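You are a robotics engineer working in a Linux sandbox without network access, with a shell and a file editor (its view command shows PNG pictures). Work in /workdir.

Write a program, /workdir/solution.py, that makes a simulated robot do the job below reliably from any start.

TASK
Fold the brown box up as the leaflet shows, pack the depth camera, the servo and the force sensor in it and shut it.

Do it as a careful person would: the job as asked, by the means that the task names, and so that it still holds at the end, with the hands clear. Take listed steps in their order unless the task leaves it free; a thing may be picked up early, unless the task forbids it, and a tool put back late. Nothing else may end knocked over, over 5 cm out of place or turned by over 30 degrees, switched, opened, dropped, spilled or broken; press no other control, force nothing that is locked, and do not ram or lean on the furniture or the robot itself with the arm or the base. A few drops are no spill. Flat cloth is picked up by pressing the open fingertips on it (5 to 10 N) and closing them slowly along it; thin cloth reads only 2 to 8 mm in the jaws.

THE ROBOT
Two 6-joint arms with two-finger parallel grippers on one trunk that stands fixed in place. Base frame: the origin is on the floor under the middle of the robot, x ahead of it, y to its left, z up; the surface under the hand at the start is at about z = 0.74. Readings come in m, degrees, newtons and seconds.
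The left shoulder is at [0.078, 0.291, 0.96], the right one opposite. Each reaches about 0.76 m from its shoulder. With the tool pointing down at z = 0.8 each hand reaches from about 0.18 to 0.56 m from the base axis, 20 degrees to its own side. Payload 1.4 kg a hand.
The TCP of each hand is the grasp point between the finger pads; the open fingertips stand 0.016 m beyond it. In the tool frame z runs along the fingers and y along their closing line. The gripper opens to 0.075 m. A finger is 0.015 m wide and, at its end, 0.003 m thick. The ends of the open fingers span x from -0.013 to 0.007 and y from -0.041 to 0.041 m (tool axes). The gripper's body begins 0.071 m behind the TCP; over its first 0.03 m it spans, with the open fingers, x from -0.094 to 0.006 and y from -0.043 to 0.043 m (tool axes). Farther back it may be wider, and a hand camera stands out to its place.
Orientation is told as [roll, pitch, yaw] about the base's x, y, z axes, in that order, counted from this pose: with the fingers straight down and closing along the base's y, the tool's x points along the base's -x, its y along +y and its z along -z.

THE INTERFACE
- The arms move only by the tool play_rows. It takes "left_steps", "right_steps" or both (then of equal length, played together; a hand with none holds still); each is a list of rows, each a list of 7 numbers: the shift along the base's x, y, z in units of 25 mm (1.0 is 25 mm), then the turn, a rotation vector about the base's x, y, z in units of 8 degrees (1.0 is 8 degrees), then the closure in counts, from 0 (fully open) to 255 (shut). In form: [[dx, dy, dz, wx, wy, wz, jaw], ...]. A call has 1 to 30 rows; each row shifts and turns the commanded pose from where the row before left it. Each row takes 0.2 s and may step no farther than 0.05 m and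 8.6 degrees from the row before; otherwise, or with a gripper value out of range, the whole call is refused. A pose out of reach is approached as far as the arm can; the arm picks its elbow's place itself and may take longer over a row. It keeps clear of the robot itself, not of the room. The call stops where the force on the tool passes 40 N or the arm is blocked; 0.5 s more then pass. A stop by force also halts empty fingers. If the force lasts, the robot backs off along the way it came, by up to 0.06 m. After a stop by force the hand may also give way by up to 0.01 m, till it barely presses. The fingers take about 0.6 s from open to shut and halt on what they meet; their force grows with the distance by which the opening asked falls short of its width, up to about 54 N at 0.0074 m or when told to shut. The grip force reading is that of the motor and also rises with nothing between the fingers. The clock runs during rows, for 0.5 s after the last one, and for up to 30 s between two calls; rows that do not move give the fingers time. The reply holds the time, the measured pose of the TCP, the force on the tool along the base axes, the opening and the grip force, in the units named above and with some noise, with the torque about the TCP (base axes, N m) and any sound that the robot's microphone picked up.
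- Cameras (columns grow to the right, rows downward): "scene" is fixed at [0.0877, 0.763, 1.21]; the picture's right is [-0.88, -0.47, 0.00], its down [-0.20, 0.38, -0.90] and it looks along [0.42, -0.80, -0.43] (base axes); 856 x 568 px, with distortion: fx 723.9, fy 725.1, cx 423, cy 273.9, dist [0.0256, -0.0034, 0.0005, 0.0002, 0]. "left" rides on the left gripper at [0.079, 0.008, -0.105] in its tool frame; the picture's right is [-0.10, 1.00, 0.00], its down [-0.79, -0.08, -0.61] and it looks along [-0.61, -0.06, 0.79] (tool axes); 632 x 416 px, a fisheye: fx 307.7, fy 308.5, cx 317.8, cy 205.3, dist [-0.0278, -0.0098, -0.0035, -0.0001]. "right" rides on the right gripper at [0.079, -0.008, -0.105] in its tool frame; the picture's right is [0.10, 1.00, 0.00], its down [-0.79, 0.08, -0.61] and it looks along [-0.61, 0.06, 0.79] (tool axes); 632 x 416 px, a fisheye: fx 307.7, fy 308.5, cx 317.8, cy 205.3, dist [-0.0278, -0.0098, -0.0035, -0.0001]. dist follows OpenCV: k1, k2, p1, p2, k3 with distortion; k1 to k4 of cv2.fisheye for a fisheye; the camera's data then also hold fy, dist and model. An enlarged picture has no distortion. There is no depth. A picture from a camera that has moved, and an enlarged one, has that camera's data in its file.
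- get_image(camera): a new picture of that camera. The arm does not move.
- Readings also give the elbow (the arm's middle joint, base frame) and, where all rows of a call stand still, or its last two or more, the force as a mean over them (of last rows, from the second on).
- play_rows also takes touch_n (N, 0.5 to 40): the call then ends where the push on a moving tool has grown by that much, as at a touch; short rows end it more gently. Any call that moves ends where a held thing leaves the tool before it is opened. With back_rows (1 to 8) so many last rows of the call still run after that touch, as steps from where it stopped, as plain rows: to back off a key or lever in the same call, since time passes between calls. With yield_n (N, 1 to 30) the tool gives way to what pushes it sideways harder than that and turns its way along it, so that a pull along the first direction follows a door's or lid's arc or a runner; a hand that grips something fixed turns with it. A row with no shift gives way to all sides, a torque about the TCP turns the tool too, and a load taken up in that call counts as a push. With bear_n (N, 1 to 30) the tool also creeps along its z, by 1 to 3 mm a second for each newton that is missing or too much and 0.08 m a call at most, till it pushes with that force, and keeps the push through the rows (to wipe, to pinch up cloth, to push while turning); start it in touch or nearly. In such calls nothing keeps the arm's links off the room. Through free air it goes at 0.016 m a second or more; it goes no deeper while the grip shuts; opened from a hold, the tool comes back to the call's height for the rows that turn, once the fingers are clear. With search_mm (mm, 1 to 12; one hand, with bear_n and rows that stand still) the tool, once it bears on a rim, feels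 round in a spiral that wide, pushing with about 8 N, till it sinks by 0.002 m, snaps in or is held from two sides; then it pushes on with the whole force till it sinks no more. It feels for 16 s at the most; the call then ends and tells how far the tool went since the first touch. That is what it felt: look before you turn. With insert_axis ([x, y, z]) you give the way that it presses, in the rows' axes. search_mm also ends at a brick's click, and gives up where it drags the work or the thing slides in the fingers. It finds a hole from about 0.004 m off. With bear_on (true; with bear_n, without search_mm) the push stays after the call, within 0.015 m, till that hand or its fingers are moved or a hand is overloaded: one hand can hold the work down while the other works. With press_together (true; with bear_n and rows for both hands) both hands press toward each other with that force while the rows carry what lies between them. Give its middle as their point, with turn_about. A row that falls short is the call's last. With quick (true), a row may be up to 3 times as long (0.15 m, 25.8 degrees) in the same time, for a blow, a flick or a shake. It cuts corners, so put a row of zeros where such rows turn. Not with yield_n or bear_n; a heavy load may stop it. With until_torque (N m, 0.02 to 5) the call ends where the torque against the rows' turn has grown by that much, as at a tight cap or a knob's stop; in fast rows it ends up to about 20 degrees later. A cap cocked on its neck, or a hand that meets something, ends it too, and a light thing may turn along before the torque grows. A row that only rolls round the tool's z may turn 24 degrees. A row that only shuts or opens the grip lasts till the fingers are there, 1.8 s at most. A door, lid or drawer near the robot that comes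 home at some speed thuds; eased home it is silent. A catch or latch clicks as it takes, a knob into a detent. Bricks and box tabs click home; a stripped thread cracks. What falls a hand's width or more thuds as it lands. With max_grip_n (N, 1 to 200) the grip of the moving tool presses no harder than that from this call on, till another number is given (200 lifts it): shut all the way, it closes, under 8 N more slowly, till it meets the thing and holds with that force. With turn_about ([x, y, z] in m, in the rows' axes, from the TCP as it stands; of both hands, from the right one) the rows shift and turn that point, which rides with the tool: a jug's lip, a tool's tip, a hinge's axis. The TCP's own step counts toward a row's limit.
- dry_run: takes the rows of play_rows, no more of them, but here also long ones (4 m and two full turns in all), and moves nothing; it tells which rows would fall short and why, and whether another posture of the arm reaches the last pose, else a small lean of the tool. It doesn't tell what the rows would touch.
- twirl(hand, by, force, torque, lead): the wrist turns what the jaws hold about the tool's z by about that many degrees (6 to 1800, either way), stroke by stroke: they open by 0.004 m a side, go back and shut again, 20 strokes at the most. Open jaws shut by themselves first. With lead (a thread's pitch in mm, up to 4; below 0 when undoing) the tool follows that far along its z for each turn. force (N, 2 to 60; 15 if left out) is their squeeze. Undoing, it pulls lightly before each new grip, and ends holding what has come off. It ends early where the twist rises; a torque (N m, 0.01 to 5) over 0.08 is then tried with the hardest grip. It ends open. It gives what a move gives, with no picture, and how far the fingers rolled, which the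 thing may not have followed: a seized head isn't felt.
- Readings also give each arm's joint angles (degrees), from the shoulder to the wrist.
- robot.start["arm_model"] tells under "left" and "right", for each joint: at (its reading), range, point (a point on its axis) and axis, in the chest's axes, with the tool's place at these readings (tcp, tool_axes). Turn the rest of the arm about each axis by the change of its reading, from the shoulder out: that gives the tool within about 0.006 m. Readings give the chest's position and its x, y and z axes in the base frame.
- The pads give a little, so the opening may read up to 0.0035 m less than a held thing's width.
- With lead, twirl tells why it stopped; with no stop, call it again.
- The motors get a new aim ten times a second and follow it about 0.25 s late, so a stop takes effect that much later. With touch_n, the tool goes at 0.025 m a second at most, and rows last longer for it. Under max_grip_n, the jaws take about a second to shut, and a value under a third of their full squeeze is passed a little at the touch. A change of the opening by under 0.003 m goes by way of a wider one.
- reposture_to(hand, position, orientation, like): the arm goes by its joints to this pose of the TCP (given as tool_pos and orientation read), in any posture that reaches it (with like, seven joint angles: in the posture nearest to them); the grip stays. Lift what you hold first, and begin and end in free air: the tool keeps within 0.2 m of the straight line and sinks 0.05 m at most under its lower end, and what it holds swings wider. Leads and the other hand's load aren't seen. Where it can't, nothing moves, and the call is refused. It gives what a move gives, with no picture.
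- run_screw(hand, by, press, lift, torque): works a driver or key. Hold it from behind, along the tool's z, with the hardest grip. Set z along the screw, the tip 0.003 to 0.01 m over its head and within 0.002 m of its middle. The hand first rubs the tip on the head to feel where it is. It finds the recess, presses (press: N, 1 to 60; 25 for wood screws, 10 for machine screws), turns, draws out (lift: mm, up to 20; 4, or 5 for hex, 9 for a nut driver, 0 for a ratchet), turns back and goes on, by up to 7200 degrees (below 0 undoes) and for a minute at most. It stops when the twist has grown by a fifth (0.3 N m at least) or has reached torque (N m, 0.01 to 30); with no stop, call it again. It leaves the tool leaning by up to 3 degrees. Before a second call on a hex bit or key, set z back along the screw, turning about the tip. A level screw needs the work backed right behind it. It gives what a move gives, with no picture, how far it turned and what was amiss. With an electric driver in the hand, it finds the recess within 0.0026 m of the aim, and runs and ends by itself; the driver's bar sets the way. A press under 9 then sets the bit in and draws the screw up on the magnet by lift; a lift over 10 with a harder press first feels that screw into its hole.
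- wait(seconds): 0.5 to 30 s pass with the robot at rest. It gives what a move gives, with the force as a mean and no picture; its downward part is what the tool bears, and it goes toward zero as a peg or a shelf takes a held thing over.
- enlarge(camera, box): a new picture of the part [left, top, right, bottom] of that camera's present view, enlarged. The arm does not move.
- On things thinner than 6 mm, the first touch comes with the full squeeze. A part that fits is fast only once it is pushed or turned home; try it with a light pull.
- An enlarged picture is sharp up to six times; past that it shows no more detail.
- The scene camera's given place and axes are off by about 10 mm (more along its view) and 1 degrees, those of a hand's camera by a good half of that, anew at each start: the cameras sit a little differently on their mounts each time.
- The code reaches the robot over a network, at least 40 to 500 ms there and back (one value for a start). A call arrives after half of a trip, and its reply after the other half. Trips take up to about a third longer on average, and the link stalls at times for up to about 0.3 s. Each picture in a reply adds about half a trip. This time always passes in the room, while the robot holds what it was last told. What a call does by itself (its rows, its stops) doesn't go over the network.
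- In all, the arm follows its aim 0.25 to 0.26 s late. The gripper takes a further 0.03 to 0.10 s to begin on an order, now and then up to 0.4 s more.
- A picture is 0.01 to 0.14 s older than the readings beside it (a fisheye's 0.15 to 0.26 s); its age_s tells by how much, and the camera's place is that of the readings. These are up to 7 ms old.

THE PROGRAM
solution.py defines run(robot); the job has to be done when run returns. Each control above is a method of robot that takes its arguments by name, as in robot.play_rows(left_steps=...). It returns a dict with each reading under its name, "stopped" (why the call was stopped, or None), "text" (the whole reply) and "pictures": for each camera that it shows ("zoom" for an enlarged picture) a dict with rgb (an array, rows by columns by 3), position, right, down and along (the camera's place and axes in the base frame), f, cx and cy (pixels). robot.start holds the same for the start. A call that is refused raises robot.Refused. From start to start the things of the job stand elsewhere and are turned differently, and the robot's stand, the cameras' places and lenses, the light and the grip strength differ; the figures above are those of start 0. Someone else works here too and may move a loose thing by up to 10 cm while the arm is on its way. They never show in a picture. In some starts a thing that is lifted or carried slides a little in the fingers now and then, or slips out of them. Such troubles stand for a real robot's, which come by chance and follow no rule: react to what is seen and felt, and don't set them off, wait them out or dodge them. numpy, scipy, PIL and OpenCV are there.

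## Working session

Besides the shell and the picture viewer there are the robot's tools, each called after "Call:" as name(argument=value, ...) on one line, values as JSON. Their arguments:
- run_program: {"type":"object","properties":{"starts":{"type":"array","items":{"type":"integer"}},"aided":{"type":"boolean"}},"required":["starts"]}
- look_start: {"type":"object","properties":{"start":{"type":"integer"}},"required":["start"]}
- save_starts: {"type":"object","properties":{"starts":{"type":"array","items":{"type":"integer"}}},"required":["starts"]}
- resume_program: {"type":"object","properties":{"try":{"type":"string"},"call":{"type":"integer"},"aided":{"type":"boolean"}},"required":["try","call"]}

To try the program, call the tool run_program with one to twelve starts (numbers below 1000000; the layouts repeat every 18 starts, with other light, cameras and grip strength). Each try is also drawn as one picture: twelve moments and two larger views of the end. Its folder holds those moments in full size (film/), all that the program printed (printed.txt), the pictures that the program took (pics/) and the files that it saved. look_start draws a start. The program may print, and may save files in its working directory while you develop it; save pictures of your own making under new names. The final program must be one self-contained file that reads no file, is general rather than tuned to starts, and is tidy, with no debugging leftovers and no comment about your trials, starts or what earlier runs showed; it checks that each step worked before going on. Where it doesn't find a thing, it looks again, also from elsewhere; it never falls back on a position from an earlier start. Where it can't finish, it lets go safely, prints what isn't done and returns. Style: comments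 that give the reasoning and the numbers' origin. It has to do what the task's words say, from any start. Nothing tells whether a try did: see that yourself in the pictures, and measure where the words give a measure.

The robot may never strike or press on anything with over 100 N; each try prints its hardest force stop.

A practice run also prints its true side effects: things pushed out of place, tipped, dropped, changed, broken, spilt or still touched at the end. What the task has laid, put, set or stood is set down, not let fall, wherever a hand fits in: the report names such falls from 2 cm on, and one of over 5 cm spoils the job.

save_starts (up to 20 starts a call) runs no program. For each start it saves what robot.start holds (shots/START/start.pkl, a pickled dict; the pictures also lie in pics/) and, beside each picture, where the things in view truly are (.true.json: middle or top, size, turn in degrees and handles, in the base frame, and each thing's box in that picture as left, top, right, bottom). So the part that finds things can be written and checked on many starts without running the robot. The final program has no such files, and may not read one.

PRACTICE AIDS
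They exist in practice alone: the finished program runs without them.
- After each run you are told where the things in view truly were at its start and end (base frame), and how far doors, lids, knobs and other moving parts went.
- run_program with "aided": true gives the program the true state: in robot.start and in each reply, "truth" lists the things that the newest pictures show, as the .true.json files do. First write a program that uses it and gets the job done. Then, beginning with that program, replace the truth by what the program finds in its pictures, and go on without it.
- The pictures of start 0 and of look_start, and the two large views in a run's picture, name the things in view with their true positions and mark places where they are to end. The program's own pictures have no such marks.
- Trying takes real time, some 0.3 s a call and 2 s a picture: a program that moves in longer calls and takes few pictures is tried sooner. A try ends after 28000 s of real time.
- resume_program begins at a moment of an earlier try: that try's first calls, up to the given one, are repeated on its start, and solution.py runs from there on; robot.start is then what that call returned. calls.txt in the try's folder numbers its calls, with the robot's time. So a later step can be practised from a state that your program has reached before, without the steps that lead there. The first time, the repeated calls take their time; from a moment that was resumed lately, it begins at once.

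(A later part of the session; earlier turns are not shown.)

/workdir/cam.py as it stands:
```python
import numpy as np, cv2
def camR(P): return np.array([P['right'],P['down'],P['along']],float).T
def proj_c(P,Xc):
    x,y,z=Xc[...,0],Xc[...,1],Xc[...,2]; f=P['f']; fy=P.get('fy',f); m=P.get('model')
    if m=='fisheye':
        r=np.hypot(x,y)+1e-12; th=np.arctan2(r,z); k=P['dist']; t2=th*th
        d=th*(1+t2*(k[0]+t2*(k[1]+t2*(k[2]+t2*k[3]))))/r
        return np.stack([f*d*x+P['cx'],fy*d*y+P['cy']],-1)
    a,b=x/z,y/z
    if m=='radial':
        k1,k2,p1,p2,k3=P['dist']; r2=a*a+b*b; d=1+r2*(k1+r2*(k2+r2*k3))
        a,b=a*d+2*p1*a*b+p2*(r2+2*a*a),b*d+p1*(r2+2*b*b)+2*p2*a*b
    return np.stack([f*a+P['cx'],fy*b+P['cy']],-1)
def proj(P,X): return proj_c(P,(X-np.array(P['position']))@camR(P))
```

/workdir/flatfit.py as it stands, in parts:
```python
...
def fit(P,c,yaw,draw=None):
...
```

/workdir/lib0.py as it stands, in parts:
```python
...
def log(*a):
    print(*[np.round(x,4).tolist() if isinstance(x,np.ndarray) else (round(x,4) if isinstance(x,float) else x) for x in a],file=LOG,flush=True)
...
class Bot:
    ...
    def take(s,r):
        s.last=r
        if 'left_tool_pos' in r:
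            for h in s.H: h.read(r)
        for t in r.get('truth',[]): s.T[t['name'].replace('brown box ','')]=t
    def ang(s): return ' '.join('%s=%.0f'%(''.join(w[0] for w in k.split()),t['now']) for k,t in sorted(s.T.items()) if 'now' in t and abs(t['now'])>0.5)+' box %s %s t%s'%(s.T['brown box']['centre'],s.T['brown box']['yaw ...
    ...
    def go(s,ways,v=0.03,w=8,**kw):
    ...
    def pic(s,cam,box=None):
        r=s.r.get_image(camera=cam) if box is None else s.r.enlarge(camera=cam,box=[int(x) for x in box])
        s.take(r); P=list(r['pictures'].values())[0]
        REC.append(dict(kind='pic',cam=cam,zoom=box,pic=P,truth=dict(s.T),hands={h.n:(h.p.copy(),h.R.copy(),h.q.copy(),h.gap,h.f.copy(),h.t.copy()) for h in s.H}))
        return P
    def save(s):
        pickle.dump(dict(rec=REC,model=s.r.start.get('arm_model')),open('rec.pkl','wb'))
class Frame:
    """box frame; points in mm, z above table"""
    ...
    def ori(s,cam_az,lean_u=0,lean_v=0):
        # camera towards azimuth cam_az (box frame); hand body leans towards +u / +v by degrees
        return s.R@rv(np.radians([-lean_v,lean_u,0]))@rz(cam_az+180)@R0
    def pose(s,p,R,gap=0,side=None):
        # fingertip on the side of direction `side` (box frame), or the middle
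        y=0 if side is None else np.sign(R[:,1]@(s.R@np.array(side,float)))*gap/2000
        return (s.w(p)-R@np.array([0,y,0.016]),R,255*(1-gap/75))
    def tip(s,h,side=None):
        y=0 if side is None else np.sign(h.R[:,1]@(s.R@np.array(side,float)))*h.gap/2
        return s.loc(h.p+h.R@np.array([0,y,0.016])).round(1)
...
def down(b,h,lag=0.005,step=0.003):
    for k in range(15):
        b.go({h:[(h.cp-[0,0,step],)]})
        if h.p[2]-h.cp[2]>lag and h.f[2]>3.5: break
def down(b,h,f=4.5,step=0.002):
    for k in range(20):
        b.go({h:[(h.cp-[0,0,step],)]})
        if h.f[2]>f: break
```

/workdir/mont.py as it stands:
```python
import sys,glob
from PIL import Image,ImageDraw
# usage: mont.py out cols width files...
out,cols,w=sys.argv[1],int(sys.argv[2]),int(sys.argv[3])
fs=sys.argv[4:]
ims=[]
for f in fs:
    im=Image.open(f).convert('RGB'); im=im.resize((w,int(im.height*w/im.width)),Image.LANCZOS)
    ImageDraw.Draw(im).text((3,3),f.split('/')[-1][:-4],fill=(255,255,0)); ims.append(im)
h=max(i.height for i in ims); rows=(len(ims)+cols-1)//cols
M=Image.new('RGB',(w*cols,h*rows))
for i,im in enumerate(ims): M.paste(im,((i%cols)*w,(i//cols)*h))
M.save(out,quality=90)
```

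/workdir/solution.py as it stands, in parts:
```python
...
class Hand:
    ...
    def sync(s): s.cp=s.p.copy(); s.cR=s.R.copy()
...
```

Call:
run_program(starts=[10], aided=true)

```text
start 10: the program ran to its end; ended at 72 s after 48 calls; force stops 0; side effects: kit is still touched; picture: runs/011_start10/film.png
truly, at the start (base frame, m): brown box middle [0.493, 0.011, 0.741], turned 176.0 degrees; depth camera middle [0.416, -0.321, 0.75], turned 99.0 degrees; brown box inside top [0.493, 0.009, 0.743], turned 176.0 degrees; servo middle [0.582, 0.249, 0.75], turned 117.0 degrees; force sensor middle [0.451, 0.274, 0.749], turned -155.0 degrees; brown box right back ear middle [0.373, -0.072, 0.741], turned to 0.0 degrees (shut 90.0, open 0.0); brown box right lid wing middle [0.376, -0.162, 0.741], turned to 0.0 degrees (shut 90.0, open 0.0); brown box right side middle [0.379, 0.019, 0.741], turned to 0.0 degrees (shut 90.0, open 0.0); brown box right front ear middle [0.386, 0.113, 0.741], turned to -0.0 degrees (shut 90.0, open 0.0); brown box back wall middle [0.486, -0.081, 0.741], turned to -0.0 degrees (shut 90.0, open 0.0); brown box lid middle [0.48, -0.167, 0.741], turned to -0.0 degrees (shut 90.0, open 0.0); brown box inner wall middle [0.503, 0.154, 0.741], turned to 0.0 degrees (shut 90.0, open 0.0); brown box wall top middle [0.501, 0.128, 0.741], turned to -0.0 degrees (shut 90.0, open 0.0); brown box front wall middle [0.499, 0.102, 0.741], turned to -0.0 degrees (shut 90.0, open 0.0); brown box lid flap middle [0.474, -0.249, 0.741], turned to 0.0 degrees (shut 90.0, open 0.0); brown box left lid wing middle [0.584, -0.177, 0.741], turned to 0.0 degrees (shut 90.0, open 0.0)
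truly, at the end (base frame, m): brown box middle [0.426, 0.019, 0.741], turned -180.0 degrees; depth camera middle [0.416, -0.321, 0.75], turned 99.0 degrees; brown box inside top [0.426, 0.017, 0.743], turned -180.0 degrees; servo middle [0.582, 0.249, 0.75], turned 117.0 degrees; force sensor middle [0.451, 0.274, 0.749], turned -155.0 degrees; brown box front wall middle [0.425, 0.111, 0.742], turned to 0.1 degrees (shut 90.0, open 0.0); brown box right side middle [0.312, 0.018, 0.746], turned to 10.4 degrees (shut 90.0, open 0.0); brown box wall top middle [0.425, 0.137, 0.742], turned to 0.0 degrees (shut 90.0, open 0.0); brown box right back ear middle [0.313, -0.073, 0.746], turned to 0.0 degrees (shut 90.0, open 0.0); brown box inner wall middle [0.425, 0.162, 0.742], turned to 0.0 degrees (shut 90.0, open 0.0); brown box right front ear middle [0.312, 0.113, 0.746], turned to 0.0 degrees (shut 90.0, open 0.0); brown box left front ear middle [0.539, 0.114, 0.742], turned to 0.1 degrees (shut 90.0, open 0.0); brown box left side middle [0.54, 0.02, 0.742], turned to 0.1 degrees (shut 90.0, open 0.0); brown box back wall middle [0.426, -0.073, 0.741], turned to 0.0 degrees (shut 90.0, open 0.0); brown box right lid wing middle [0.323, -0.163, 0.742], turned to 0.2 degrees (shut 90.0, open 0.0); brown box left back ear middle [0.54, -0.072, 0.742], turned to 0.2 degrees (shut 90.0, open 0.0)
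truly, parts that move: brown box right back ear turns from 90 (shut) to 0 (open) degrees: 0 at the start, 0 to 0 on the way, 0 at the end; brown box right lid wing turns from 90 (shut) to 0 (open) degrees: 0 at the start, 0 to 0.3 on the way, 0.2 at the end; brown box right side turns from 90 (shut) to 0 (open) degrees: 0 at the start, 0 to 30 on the way, 10.4 at the end; brown box right front ear turns from 90 (shut) to 0 (open) degrees: -0 at the start, -0 to -0 on the way, 0 at the end; brown box back wall turns from 90 (shut) to 0 (open) degrees: -0 at the start, -0.1 to -0 on the way, 0 at the end; brown box lid turns from 90 (shut) to 0 (open) degrees: -0 at the start, -0 to 0.1 on the way, -0 at the end; brown box inner wall turns from 90 (shut) to 0 (open) degrees: 0 at the start, 0 to 0 on the way, 0 at the end; brown box wall top turns from 90 (shut) to 0 (open) degrees: -0 at the start, -0 to -0 on the way, 0 at the end
```

```bash
cd /workdir; cat runs/011*/log.txt | cut -c1-130; python3 mont.py v/a.jpg 3 500 $(ls runs/011*/pics/*.png | tail -n +4)
```

```text
 box [0.424, 0.026, 0.742] 176.0 t0 [5.6, -0.2, 4.3] [5.6, -0.5, 7.3]
[153.4, 30.1, -4.3] [-0.3, -0.4, 2.1]  box [0.422, 0.026, 0.741] 176.0 t0
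125 -5 [134.4, 29.4, -4.9] [-6.2, -2.8, 3.5]  box [0.422, 0.026, 0.741] 176.0 t0
110 -5 [132.7, 31.1, -5.4] [-9.2, -1.9, 4.2]  box [0.422, 0.025, 0.741] 177.0 t0
110 0 [132.1, 31.7, -4.3] [-5.4, -0.6, -3.2]  box [0.422, 0.025, 0.741] 177.0 t0
110 5 [130.9, 34.0, -0.3] [-5.3, 0.2, -5.0] rs=5 box [0.423, 0.024, 0.741] 178.0 t0
110 10 [129.7, 36.4, 4.1] [-3.9, 0.0, -5.3] rs=10 box [0.424, 0.023, 0.741] 178.0 t0
108 15 [128.1, 38.0, 8.3] [-3.3, -0.1, -6.3] rs=14 box [0.424, 0.022, 0.742] 179.0 t0
105 20 [125.8, 40.3, 13.3] [-3.8, -1.5, -7.2] rs=20 box [0.425, 0.021, 0.742] 179.0 t0
100 22 [122.7, 42.3, 16.9] [-7.1, -3.6, -3.6] rs=25 box [0.426, 0.02, 0.741] 180.0 t0
push 0 [120.1, 43.5, 19.4] [-11.7, -5.3, 0.6] rs=30 box [0.426, 0.02, 0.741] -180.0 t0
back [140.1, 32.8, 20.2] [1.9, 3.2, -2.2] rs=10 box [0.426, 0.02, 0.741] -180.0 t0
push -10 [80.9, 28.9, 23.7] [-4.0, -3.0, 1.1] rs=10 box [0.426, 0.02, 0.741] -180.0 t0
back [141.8, 32.4, 20.5] [2.3, 4.0, -1.0] rs=10 box [0.426, 0.02, 0.741] -180.0 t0
push -20 [70.4, 28.0, 23.4] [-3.5, -3.6, 1.2] rs=10 box [0.426, 0.02, 0.741] -180.0 t0
back [139.1, 31.0, 20.1] [1.9, 4.5, -2.2] rs=10 box [0.426, 0.019, 0.741] -180.0 t0
push -30 [60.2, 28.3, 24.2] [-4.0, -3.6, 1.3] rs=10 box [0.426, 0.019, 0.741] -180.0 t0
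back [139.3, 30.4, 20.0] [1.6, 3.3, -2.0] rs=10 box [0.426, 0.019, 0.741] -180.0 t0
push -40 [50.1, 27.9, 22.5] [-4.1, -3.8, 1.3] rs=10 box [0.426, 0.019, 0.741] -180.0 t0
back [140.3, 32.8, 19.8] [2.1, 3.5, -1.8] rs=10 box [0.426, 0.019, 0.741] -180.0 t0
push -50 [40.3, 29.8, 23.7] [-3.9, -3.9, 0.3] rs=10 box [0.426, 0.019, 0.741] -180.0 t0
back [140.4, 32.3, 20.5] [2.0, 4.4, -2.0] rs=10 box [0.426, 0.019, 0.741] -180.0 t0
wait rs=10 box [0.426, 0.019, 0.741] -180.0 t0
wait rs=10 box [0.426, 0.019, 0.741] -180.0 t0
```

View /workdir/v/a.jpg

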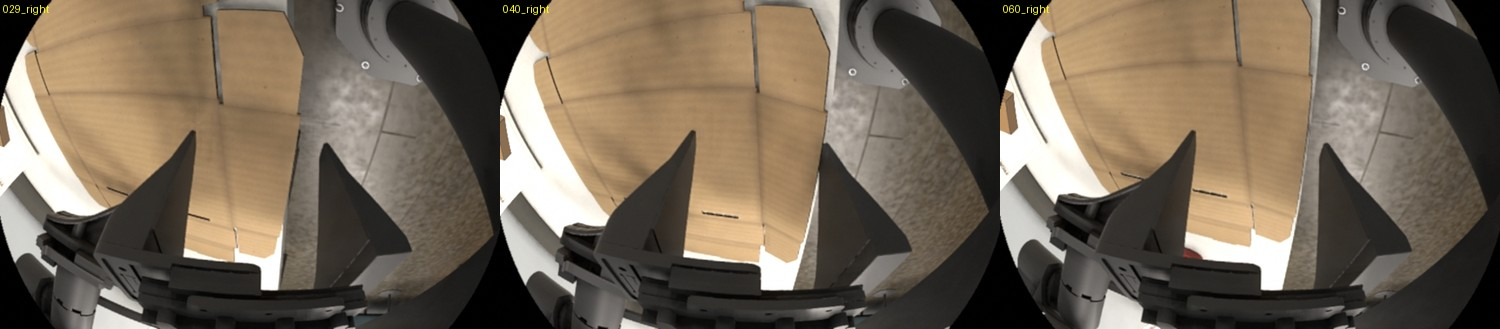

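```bash
cd /workdir
(cat lib0.py; sed 1d cam.py; sed -e '/^from cam/d' -e '/^if __name__/,$d' flatfit.py) > lib1.py
cat > e5.py <<'E'
def run(robot):
    b=Bot(robot); L,R=b.L,b.Rt; F=Frame(b)
    U=[1,0,0]; N=[-1,0,0]
    def st(t): log(t,F.tip(R,U),F.tip(R,N),(F.R.T@R.f).round(1),(F.R.T@R.t).round(2)[1],b.last['right_finger_force'],b.ang())
    o=F.ori(90,6,0)
    b.go({R:[F.pose([145,0,50],o,75,U)]}); b.take(robot.wait(seconds=0.5))
    P=b.pic('right'); x,n,e=fit(P,F.c,np.radians(-155.6)); er=F.R.T@np.degrees(x[3:]); log(er,e)
    O=lambda a:F.ori(90-er[2],a-er[1],er[0])
    o=O(6)
    b.go({R:[F.pose([145,0,5],o,75,U)]})
    down(b,R,4,0.001); st('touch')
    b.go({R:[(R.cp+F.R@[-0.02,0,0.001],)]},v=0.004); st('slide')
    t=F.tip(R,U); z0=t[2]; u0=t[0]
    b.go({R:[F.pose([u0-3,0,z0-2],o,75,U)]}); st('press')
    for a,g in ((5,74),(4,73),(3,72),(2,71),(1,70)):
        b.go({R:[F.pose([u0-3,0,z0-2],O(a),g,U)]}); st(a)
    ui=u0-72
    for a,g in ((-1,68),(-4,66),(-10,63),(-20,59),(-30,54),(-38,50)):
        b.go({R:[F.pose([ui+(70-g)*0.7,0,z0],O(a),g,N)]},w=3); st(a)
    b.pic('right')
    b.go({R:[F.pose([ui,0,z0+10],O(-30),75,N)]}); st('off')
    for k in range(2):
        if b.T['right side']['now']<8: break
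        F=Frame(b)
        b.go({R:[F.pose([68,0,z0+20],O(0),75,N),F.pose([68,0,z0+1],O(0),75,N)]},v=0.008); st('down')
        D=24+45*np.cos(np.radians(b.T['right side']['now']))
        for a,g in ((0,D-4),(-10,D-9),(-20,D-15),(-30,D-21),(-38,D-27)):
            b.go({R:[F.pose([68+(D-g)*0.6,0,z0],O(a),g,N)]},w=3); st(a)
        b.go({R:[F.pose([68,0,z0+10],O(-20),75,N)]}); st('off')
    b.pic('right')
    b.save()
E
cat lib1.py e5.py > solution.py
```

```text
(no output)
```

Call:
run_program(starts=[6], aided=true)

```text
start 6: the program ran to its end; ended at 33 s after 27 calls; force stops 0; side effects: kit is still touched; picture: runs/012_start6/film.png
truly, at the start (base frame, m): brown box middle [0.382, -0.057, 0.741], turned -156.0 degrees; depth camera middle [0.273, -0.378, 0.75], turned -25.0 degrees; brown box inside top [0.382, -0.059, 0.743], turned -156.0 degrees; servo middle [0.338, 0.31, 0.75], turned -15.0 degrees; force sensor middle [0.208, 0.145, 0.749], turned -21.0 degrees; brown box right back ear middle [0.316, -0.188, 0.741], turned to 0.0 degrees (shut 90.0, open 0.0); brown box right lid wing middle [0.362, -0.265, 0.741], turned to 0.0 degrees (shut 90.0, open 0.0); brown box back wall middle [0.42, -0.141, 0.741], turned to -0.0 degrees (shut 90.0, open 0.0); brown box right side middle [0.278, -0.105, 0.741], turned to 0.0 degrees (shut 90.0, open 0.0); brown box lid middle [0.455, -0.22, 0.741], turned to -0.0 degrees (shut 90.0, open 0.0); brown box inner wall middle [0.323, 0.073, 0.741], turned to 0.0 degrees (shut 90.0, open 0.0); brown box lid flap middle [0.489, -0.295, 0.741], turned to 0.0 degrees (shut 90.0, open 0.0); brown box wall top middle [0.333, 0.05, 0.741], turned to -0.0 degrees (shut 90.0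, open 0.0); brown box front wall middle [0.344, 0.026, 0.741], turned to -0.0 degrees (shut 90.0, open 0.0); brown box right front ear middle [0.239, -0.019, 0.741], turned to -0.0 degrees (shut 90.0, open 0.0); brown box left back ear middle [0.523, -0.094, 0.741], turned to 0.0 degrees (shut 90.0, open 0.0)
truly, at the end (base frame, m): brown box middle [0.379, -0.062, 0.741], turned -156.0 degrees; depth camera middle [0.273, -0.378, 0.75], turned -25.0 degrees; brown box inside top [0.38, -0.064, 0.743], turned -156.0 degrees; servo middle [0.338, 0.31, 0.75], turned -15.0 degrees; force sensor middle [0.208, 0.145, 0.749], turned -21.0 degrees; brown box right side middle [0.275, -0.109, 0.742], turned to 1.0 degrees (shut 90.0, open 0.0); brown box right front ear middle [0.236, -0.023, 0.742], turned to 0.0 degrees (shut 90.0, open 0.0); brown box right back ear middle [0.313, -0.192, 0.742], turned to 0.2 degrees (shut 90.0, open 0.0); brown box front wall middle [0.341, 0.021, 0.742], turned to 0.0 degrees (shut 90.0, open 0.0); brown box back wall middle [0.417, -0.146, 0.742], turned to 0.0 degrees (shut 90.0, open 0.0); brown box wall top middle [0.331, 0.045, 0.742], turned to -0.0 degrees (shut 90.0, open 0.0); brown box inner wall middle [0.32, 0.068, 0.742], turned to -0.0 degrees (shut 90.0, open 0.0); brown box right lid wing middle [0.359, -0.27, 0.742], turned to 0.1 degrees (shut 90.0, open 0.0); brown box left side middle [0.483, -0.015, 0.742], turned to 0.1 degrees (shut 90.0, open 0.0); brown box lid middle [0.452, -0.225, 0.742], turned to -0.0 degrees (shut 90.0, open 0.0); brown box left front ear middle [0.444, 0.07, 0.742], turned to -0.0 degrees (shut 90.0, open 0.0)
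truly, parts that move: brown box right back ear turns from 90 (shut) to 0 (open) degrees: 0 at the start, 0 to 0.2 on the way, 0.2 at the end; brown box right lid wing turns from 90 (shut) to 0 (open) degrees: 0 at the start, 0 to 0.1 on the way, 0.1 at the end; brown box back wall turns from 90 (shut) to 0 (open) degrees: -0 at the start, -0 to 0.1 on the way, 0 at the end; brown box right side turns from 90 (shut) to 0 (open) degrees: 0 at the start, 0 to 1 on the way, 1 at the end; brown box lid turns from 90 (shut) to 0 (open) degrees: -0 at the start, -0 to -0 on the way, -0 at the end; brown box inner wall turns from 90 (shut) to 0 (open) degrees: 0 at the start, 0 to 0 on the way, -0 at the end; brown box lid flap turns from 90 (shut) to 0 (open) degrees: 0 at the start, 0 to 0 on the way, 0 at the end; brown box wall top turns from 90 (shut) to 0 (open) degrees: -0 at the start, -0 to -0 on the way, -0 at the end
```

```bash
cd /workdir; cat runs/012*/log.txt | cut -c1-150
```

```text
[-0.0073, 2.2979, 2.0041] 0.1851
touch [145.3, 2.7, 0.6] [70.5, 4.8, 5.5] [-0.9, -0.9, 6.0] -0.27 0.2  box [0.382, -0.057, 0.741] -156.0 t0
slide [135.5, 2.4, 1.0] [60.5, 5.8, 3.2] [5.9, 1.2, 2.6] 0.02 0.1  box [0.385, -0.057, 0.742] -156.0 t0
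press [136.0, 1.0, 0.8] [61.1, 3.6, 4.6] [-2.5, -0.2, 3.7] -0.27 0.1  box [0.385, -0.057, 0.742] -156.0 t0
5 [135.7, 2.1, 0.6] [60.7, 4.9, 4.0] [3.5, 1.2, 5.0] -0.06 0.1  box [0.385, -0.057, 0.742] -156.0 t0
4 [135.8, 2.0, 0.8] [60.8, 5.0, 2.8] [3.5, 1.2, 4.6] -0.07 0.1  box [0.385, -0.057, 0.742] -156.0 t0
3 [134.2, 2.0, 1.0] [62.5, 5.0, 1.8] [4.9, 0.6, 3.9] -0.06 0.1  box [0.386, -0.056, 0.742] -156.0 t0
2 [134.1, 1.5, 1.3] [62.4, 4.5, 1.3] [4.2, 1.5, 1.5] 0.04 0.0  box [0.386, -0.056, 0.742] -156.0 t0
1 [133.2, 1.6, 1.7] [61.5, 4.6, 0.5] [5.6, 0.5, 4.3] 0.18 0.0  box [0.387, -0.056, 0.741] -156.0 t0
-1 [129.6, -1.9, 6.4] [62.1, 0.9, 3.7] [3.7, 2.0, 1.3] 0.05 0.1 rs=1 box [0.392, -0.053, 0.742] -157.0 t0
-4 [131.1, -1.7, 9.3] [64.8, 0.9, 2.8] [3.8, 0.6, 1.1] 0.06 0.1 rs=1 box [0.392, -0.053, 0.742] -157.0 t0
-10 [123.8, -2.4, 14.3] [61.2, 0.4, 3.2] [3.0, 0.5, 2.3] 0.07 0.5 rs=1 box [0.392, -0.053, 0.741] -157.0 t0
-20 [121.3, -2.0, 27.2] [66.1, 0.5, 6.0] [1.4, 0.0, 10.5] 0.42 0.1 rs=1 box [0.39, -0.054, 0.741] -157.0 t0
-30 [115.0, -1.8, 35.8] [69.1, 0.5, 8.6] [-2.4, -2.7, 13.5] 0.58 0.1 rs=1 box [0.387, -0.055, 0.741] -156.0 t0
-38 [112.2, -0.8, 42.5] [73.8, 1.5, 11.3] [-3.9, -2.3, 12.1] 0.44 0.0 rs=1 box [0.383, -0.059, 0.741] -156.0 t0
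off [130.1, -1.4, 53.2] [68.0, 0.8, 11.6] [-5.7, -1.1, -1.8] -0.05 0.1 rs=1 box [0.379, -0.062, 0.741] -156.0 t0
```

```bash
cd /workdir; cat runs/012*/calls.txt | tr '\n' ';' | cut -c1-600; cat > e6.py <<'E'
def run(robot):
    b=Bot(robot); L,R=b.L,b.Rt; F=Frame(b)
    U=[1,0,0]; N=[-1,0,0]
    def st(t): log(t,F.tip(R,U),F.tip(R,N),(F.R.T@R.f).round(1),(F.R.T@R.t).round(2)[1],b.last['right_finger_force'],b.ang())
    def roll(a,g0,g1,n,side,du=0,**kw):
        w=F.R@[0,a/n/8,0]; d=F.R@[du/n/25,0,0]
        rows=[[*map(float,d),*map(float,w),255*(1-(g0+(g1-g0)*(k+1)/n)/75)] for k in range(n)]
        r=robot.play_rows(right_steps=rows,turn_about=[float(x) for x in F.w(F.tip(R,side))-R.p],**kw); b.take(r); R.jaw=rows[-1][6]; st((a,g1,r['stopped']))
    st('start')
    roll(0,75,75,6,U,du=-3,bear_n=12,bear_on=True)
    roll(-3,75,72,5,U,bear_n=12,bear_on=True)
    roll(-2,72,68,5,N,bear_n=12,bear_on=True)
    roll(-3,68,64,5,N,bear_n=12,bear_on=True)
    roll(-8,64,60,5,N,bear_n=12,bear_on=True)
    roll(-12,60,56,5,N,du=3,bear_n=12,bear_on=True)
    roll(-15,56,52,5,N,du=3,bear_n=12,bear_on=True)
    b.pic('scene',[380,250,560,370])
    R.sync(); z0=F.tip(R,N)[2]
    O=lambda a:F.ori(90-2,a-2.3,0)
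    b.go({R:[F.pose([68,0,z0+10],O(-30),75,N)]}); st('off')
    for k in range(2):
        if b.T['right side']['now']<8: break
        F=Frame(b)
        b.go({R:[F.pose([68,0,25],O(0),75,N),F.pose([68,0,5],O(0),75,N)]},v=0.008); st('down')
        D=24+45*np.cos(np.radians(b.T['right side']['now']))
        roll(0,75,75,8,N,bear_n=12,bear_on=True)
        roll(0,75,D-4,4,N,du=(D-79)/2,bear_n=12,bear_on=True)
        roll(-15,D-4,D-12,6,N,bear_n=12,bear_on=True)
        roll(-20,D-12,D-24,8,N,bear_n=12,bear_on=True)
        R.sync()
        b.go({R:[F.pose([68,0,z0+10],O(-20),75,N)]}); st('off')
    b.pic('right')
E
cat lib1.py e6.py > solution.py
```

```text
1 3.7 s play_rows;2 4.9 s wait;3 5.2 s get_image;4 6.6 s play_rows;5 7.5 s play_rows;6 8.5 s play_rows;7 9.5 s play_rows;8 10.4 s play_rows;9 11.4 s play_rows;10 12.4 s play_rows;11 13.3 s play_rows;12 15.3 s play_rows;13 16.3 s play_rows;14 17.3 s play_rows;15 18.2 s play_rows;16 19.7 s play_rows;17 20.7 s play_rows;18 21.7 s play_rows;19 22.7 s play_rows;20 24.1 s play_rows;21 25.3 s play_rows;22 27.4 s play_rows;23 29.5 s play_rows;24 30.9 s play_rows;25 31.1 s get_image;26 32.7 s play_rows;27 33.0 s get_image;
```

Call:
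resume_program(try="012_start6", call=12, aided=true)

```text
start 6: the program ran to its end; ended at 33 s after 10 calls; force stops 0; side effects: kit is still touched; picture: runs/013_start6/film.png
truly, at the start (base frame, m): brown box middle [0.382, -0.057, 0.741], turned -156.0 degrees; depth camera middle [0.273, -0.378, 0.75], turned -25.0 degrees; brown box inside top [0.382, -0.059, 0.743], turned -156.0 degrees; servo middle [0.338, 0.31, 0.75], turned -15.0 degrees; force sensor middle [0.208, 0.145, 0.749], turned -21.0 degrees; brown box right back ear middle [0.316, -0.188, 0.741], turned to 0.0 degrees (shut 90.0, open 0.0); brown box right lid wing middle [0.362, -0.265, 0.741], turned to 0.0 degrees (shut 90.0, open 0.0); brown box back wall middle [0.42, -0.141, 0.741], turned to -0.0 degrees (shut 90.0, open 0.0); brown box right side middle [0.278, -0.105, 0.741], turned to 0.0 degrees (shut 90.0, open 0.0); brown box lid middle [0.455, -0.22, 0.741], turned to -0.0 degrees (shut 90.0, open 0.0); brown box inner wall middle [0.323, 0.073, 0.741], turned to 0.0 degrees (shut 90.0, open 0.0); brown box lid flap middle [0.489, -0.295, 0.741], turned to 0.0 degrees (shut 90.0, open 0.0); brown box wall top middle [0.333, 0.05, 0.741], turned to -0.0 degrees (shut 90.0, open 0.0); brown box front wall middle [0.344, 0.026, 0.741], turned to -0.0 degrees (shut 90.0, open 0.0); brown box right front ear middle [0.239, -0.019, 0.741], turned to -0.0 degrees (shut 90.0, open 0.0); brown box left back ear middle [0.523, -0.094, 0.741], turned to 0.0 degrees (shut 90.0, open 0.0)
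truly, at the end (base frame, m): brown box middle [0.387, -0.058, 0.741], turned -156.0 degrees; depth camera middle [0.273, -0.378, 0.75], turned -25.0 degrees; brown box inside top [0.388, -0.059, 0.743], turned -156.0 degrees; servo middle [0.338, 0.31, 0.75], turned -15.0 degrees; force sensor middle [0.208, 0.145, 0.749], turned -21.0 degrees; brown box right side middle [0.283, -0.105, 0.742], turned to 0.1 degrees (shut 90.0, open 0.0); brown box right front ear middle [0.244, -0.019, 0.742], turned to 0.0 degrees (shut 90.0, open 0.0); brown box right back ear middle [0.321, -0.188, 0.742], turned to 0.1 degrees (shut 90.0, open 0.0); brown box front wall middle [0.349, 0.026, 0.742], turned to 0.2 degrees (shut 90.0, open 0.0); brown box back wall middle [0.425, -0.141, 0.741], turned to 0.0 degrees (shut 90.0, open 0.0); brown box wall top middle [0.338, 0.049, 0.742], turned to -0.0 degrees (shut 90.0, open 0.0); brown box inner wall middle [0.328, 0.073, 0.742], turned to -0.0 degrees (shut 90.0, open 0.0); brown box right lid wing middle [0.367, -0.266, 0.742], turned to 0.1 degrees (shut 90.0, open 0.0); brown box lid middle [0.461, -0.22, 0.742], turned to 0.0 degrees (shut 90.0, open 0.0); brown box left side middle [0.491, -0.011, 0.742], turned to 0.1 degrees (shut 90.0, open 0.0); brown box left front ear middle [0.452, 0.075, 0.742], turned to 0.1 degrees (shut 90.0, open 0.0)
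truly, parts that move: brown box right back ear turns from 90 (shut) to 0 (open) degrees: 0 at the start, 0 to 0.1 on the way, 0.1 at the end; brown box right lid wing turns from 90 (shut) to 0 (open) degrees: 0 at the start, 0 to 0.1 on the way, 0.1 at the end; brown box back wall turns from 90 (shut) to 0 (open) degrees: -0 at the start, -0 to 0.1 on the way, 0 at the end; brown box right side turns from 90 (shut) to 0 (open) degrees: 0 at the start, 0 to 7.5 on the way, 0.1 at the end; brown box lid turns from 90 (shut) to 0 (open) degrees: -0 at the start, -0.1 to -0 on the way, 0 at the end; brown box inner wall turns from 90 (shut) to 0 (open) degrees: 0 at the start, 0 to 0 on the way, -0 at the end; brown box lid flap turns from 90 (shut) to 0 (open) degrees: 0 at the start, 0 to 0 on the way, 0 at the end; brown box wall top turns from 90 (shut) to 0 (open) degrees: -0 at the start, -0 to -0 on the way, -0 at the end
```

```bash
cd /workdir; cat runs/013*/log.txt | cut -c1-170; ls runs/013*/pics
```

```text
start [138.4, 1.2, 1.2] [63.4, 4.6, 3.4] [5.4, 2.1, 2.5] 0.01 0.0  box [0.385, -0.057, 0.742] -156.0 t0
(0, 75, None) [137.9, 1.3, 0.8] [62.9, 4.7, 2.2] [6.1, -0.1, 11.3] -0.33 0.0  box [0.385, -0.057, 0.742] -156.0 t0
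(-3, 72, None) [133.0, 2.1, 1.0] [60.1, 5.9, -0.0] [8.0, -1.2, 12.4] 0.47 4.2  box [0.39, -0.056, 0.741] -156.0 t0
(-2, 68, None) [129.3, 2.6, 3.3] [59.7, 6.4, 0.4] [6.8, -0.8, 12.8] 0.56 5.8 rs=3 box [0.394, -0.055, 0.741] -156.0 t0
(-3, 64, None) [128.9, 2.7, 7.4] [62.0, 6.5, 1.0] [7.2, -2.3, 15.3] 0.66 11.6 rs=8 box [0.394, -0.055, 0.741] -156.0 t0
(-8, 60, None) [123.1, 3.0, 17.7] [64.9, 6.4, 3.2] [2.5, -2.5, 17.0] 0.57 0.0  box [0.395, -0.055, 0.741] -156.0 t0
(-12, 56, None) [117.1, 2.6, 29.8] [66.7, 5.8, 6.3] [1.8, -2.9, 16.3] 0.53 0.1  box [0.394, -0.055, 0.741] -156.0 t0
(-15, 52, None) [109.8, 2.9, 43.5] [70.6, 6.1, 10.7] [-6.4, -3.8, 17.6] 0.64 0.1  box [0.391, -0.056, 0.741] -156.0 t0
off [134.6, -1.9, 52.6] [72.2, -0.3, 11.0] [-5.5, -1.4, 1.3] -0.01 0.0  box [0.387, -0.058, 0.741] -156.0 t0
026_zoom.json
026_zoom.png
028_right.json
028_right.png
```

```bash
cd /workdir; cat > e6.py <<'E'
def run(robot):
    b=Bot(robot); L,R=b.L,b.Rt; F=Frame(b)
    U=[1,0,0]; N=[-1,0,0]
    def st(t): log(t,F.tip(R,U),F.tip(R,N),(F.R.T@R.f).round(1),(F.R.T@R.t).round(2)[1],b.last['right_finger_force'],b.ang())
    def roll(a,g1,n,side,du=0,**kw):
        w=F.R@[0,a/n/8,0]; d=F.R@[du/n/25,0,0]
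        rows=[[*map(float,d),*map(float,w),255*(1-g1/75)] for k in range(n)]
        r=robot.play_rows(right_steps=rows,turn_about=[float(x) for x in F.w(F.tip(R,side))-R.p],**kw); b.take(r); R.jaw=rows[-1][6]; st((a,g1,r['stopped']))
    O=lambda a:F.ori(90-2,a-2.3,0)
    for g,grip,n in ((75,12,6),(52,12,6),(52,18,12)):
        if g<75:
            F=Frame(b)
            b.go({R:[F.pose([145,0,20],O(7),g,U),F.pose([145,0,3],O(7),g,U)]})
            down(b,R,4,0.001)
            b.go({R:[(R.cp+F.R@[-0.022,0,0.001],)]},v=0.004); st('slide')
        roll(0,g,5,U,du=-3,bear_n=grip+6,bear_on=True)
        roll(-2.5,g,3,U,bear_n=grip+6,bear_on=True)
        roll(0,0,1,N,max_grip_n=grip)
        roll(-8,0,n//3,N,bear_n=grip+6,bear_on=True)
        roll(-22,0,n,N,bear_n=grip+6,bear_on=True)
        R.sync()
        b.go({R:[F.pose([68,0,25],O(-20),75,N)]}); st('off')
        if b.T['right side']['now']>5: break
    b.pic('scene',[380,250,560,370])
E
cat lib1.py e6.py > solution.py
```

```text
(no output)
```

Call:
resume_program(try="012_start6", call=12, aided=true)

```text
start 6: the program ran to its end; ended at 30 s after 7 calls; force stops 0; side effects: none; picture: runs/014_start6/film.png
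truly, at the start (base frame, m): brown box middle [0.382, -0.057, 0.741], turned -156.0 degrees; depth camera middle [0.273, -0.378, 0.75], turned -25.0 degrees; brown box inside top [0.382, -0.059, 0.743], turned -156.0 degrees; servo middle [0.338, 0.31, 0.75], turned -15.0 degrees; force sensor middle [0.208, 0.145, 0.749], turned -21.0 degrees; brown box right back ear middle [0.316, -0.188, 0.741], turned to 0.0 degrees (shut 90.0, open 0.0); brown box right lid wing middle [0.362, -0.265, 0.741], turned to 0.0 degrees (shut 90.0, open 0.0); brown box back wall middle [0.42, -0.141, 0.741], turned to -0.0 degrees (shut 90.0, open 0.0); brown box right side middle [0.278, -0.105, 0.741], turned to 0.0 degrees (shut 90.0, open 0.0); brown box lid middle [0.455, -0.22, 0.741], turned to -0.0 degrees (shut 90.0, open 0.0); brown box inner wall middle [0.323, 0.073, 0.741], turned to 0.0 degrees (shut 90.0, open 0.0); brown box lid flap middle [0.489, -0.295, 0.741], turned to 0.0 degrees (shut 90.0, open 0.0); brown box wall top middle [0.333, 0.05, 0.741], turned to -0.0 degrees (shut 90.0, open 0.0); brown box front wall middle [0.344, 0.026, 0.741], turned to -0.0 degrees (shut 90.0, open 0.0); brown box right front ear middle [0.239, -0.019, 0.741], turned to -0.0 degrees (shut 90.0, open 0.0); brown box left back ear middle [0.523, -0.094, 0.741], turned to 0.0 degrees (shut 90.0, open 0.0)
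truly, at the end (base frame, m): brown box middle [0.39, -0.057, 0.741], turned -156.0 degrees; depth camera middle [0.273, -0.378, 0.75], turned -25.0 degrees; brown box inside top [0.391, -0.059, 0.743], turned -156.0 degrees; servo middle [0.338, 0.31, 0.75], turned -15.0 degrees; force sensor middle [0.208, 0.145, 0.749], turned -21.0 degrees; brown box right side middle [0.286, -0.104, 0.747], turned to 14.4 degrees (shut 90.0, open 0.0); brown box right front ear middle [0.248, -0.017, 0.747], turned to 0.1 degrees (shut 90.0, open 0.0); brown box right back ear middle [0.324, -0.187, 0.747], turned to 0.0 degrees (shut 90.0, open 0.0); brown box front wall middle [0.352, 0.027, 0.742], turned to 0.0 degrees (shut 90.0, open 0.0); brown box back wall middle [0.427, -0.141, 0.742], turned to 0.0 degrees (shut 90.0, open 0.0); brown box wall top middle [0.342, 0.05, 0.742], turned to -0.0 degrees (shut 90.0, open 0.0); brown box inner wall middle [0.331, 0.073, 0.742], turned to -0.0 degrees (shut 90.0, open 0.0); brown box right lid wing middle [0.369, -0.265, 0.742], turned to 0.0 degrees (shut 90.0, open 0.0); brown box left side middle [0.494, -0.011, 0.742], turned to 0.0 degrees (shut 90.0, open 0.0); brown box lid middle [0.463, -0.22, 0.742], turned to -0.0 degrees (shut 90.0, open 0.0); brown box left front ear middle [0.456, 0.075, 0.742], turned to 0.7 degrees (shut 90.0, open 0.0)
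truly, parts that move: brown box right back ear turns from 90 (shut) to 0 (open) degrees: 0 at the start, 0 to 0 on the way, 0 at the end; brown box right lid wing turns from 90 (shut) to 0 (open) degrees: 0 at the start, 0 to 0 on the way, 0 at the end; brown box back wall turns from 90 (shut) to 0 (open) degrees: -0 at the start, -0 to 0.1 on the way, 0 at the end; brown box right side turns from 90 (shut) to 0 (open) degrees: 0 at the start, 0 to 14.4 on the way, 14.4 at the end; brown box lid turns from 90 (shut) to 0 (open) degrees: -0 at the start, -0.1 to -0 on the way, -0 at the end; brown box inner wall turns from 90 (shut) to 0 (open) degrees: 0 at the start, 0 to 0 on the way, -0 at the end; brown box lid flap turns from 90 (shut) to 0 (open) degrees: 0 at the start, 0 to 0 on the way, 0 at the end; brown box wall top turns from 90 (shut) to 0 (open) degrees: -0 at the start, -0 to -0 on the way, -0 at the end
```

```bash
cd /workdir; cat runs/014*/log.txt | cut -c1-170
```

```text
(0, 75, None) [138.3, 1.5, 0.3] [63.3, 4.9, 1.7] [4.0, -1.9, 18.8] -0.62 0.0  box [0.385, -0.057, 0.742] -156.0 t0
(-2.5, 75, None) [137.3, 2.2, 0.8] [62.4, 6.0, -0.5] [10.1, -3.3, 19.2] 0.84 0.0  box [0.386, -0.057, 0.741] -156.0 t0
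(0, 0, None) [135.9, 2.3, 0.7] [61.9, 6.2, -0.6] [9.2, -3.2, 19.0] 0.7 13.4  box [0.387, -0.057, 0.741] -156.0 t0
(-8, 0, None) [127.7, 3.0, 9.7] [56.7, 7.1, 0.8] [6.4, -3.0, 18.1] 0.88 8.2 lfe=1 rs=10 box [0.395, -0.055, 0.741] -157.0 t0
(-22, 0, None) [111.7, 3.5, 36.0] [59.1, 7.1, 6.7] [-2.9, -3.4, 20.5] 0.78 0.0 lfe=1 rs=14 box [0.395, -0.056, 0.741] -157.0 t0
off [135.5, -4.6, 36.7] [66.0, -4.2, 8.3] [-4.1, -1.9, -1.6] -0.05 0.1 lfe=1 rs=14 box [0.39, -0.057, 0.741] -156.0 t0
```

```bash
cd /workdir; ls; wc -l *.py
```

```text
cam.py
e1.py
e2.py
e3.py
e4.py
e5.py
e6.py
flatfit.py
kin.py
lay.py
lib0.py
lib1.py
mont.py
pics
runs
shots
solution.py
start0
v
   14 cam.py
   16 e1.py
   44 e2.py
   32 e3.py
   25 e4.py
   31 e5.py
   24 e6.py
   50 flatfit.py
   30 kin.py
   24 lay.py
  105 lib0.py
  157 lib1.py
   13 mont.py
  181 solution.py
  746 total
```

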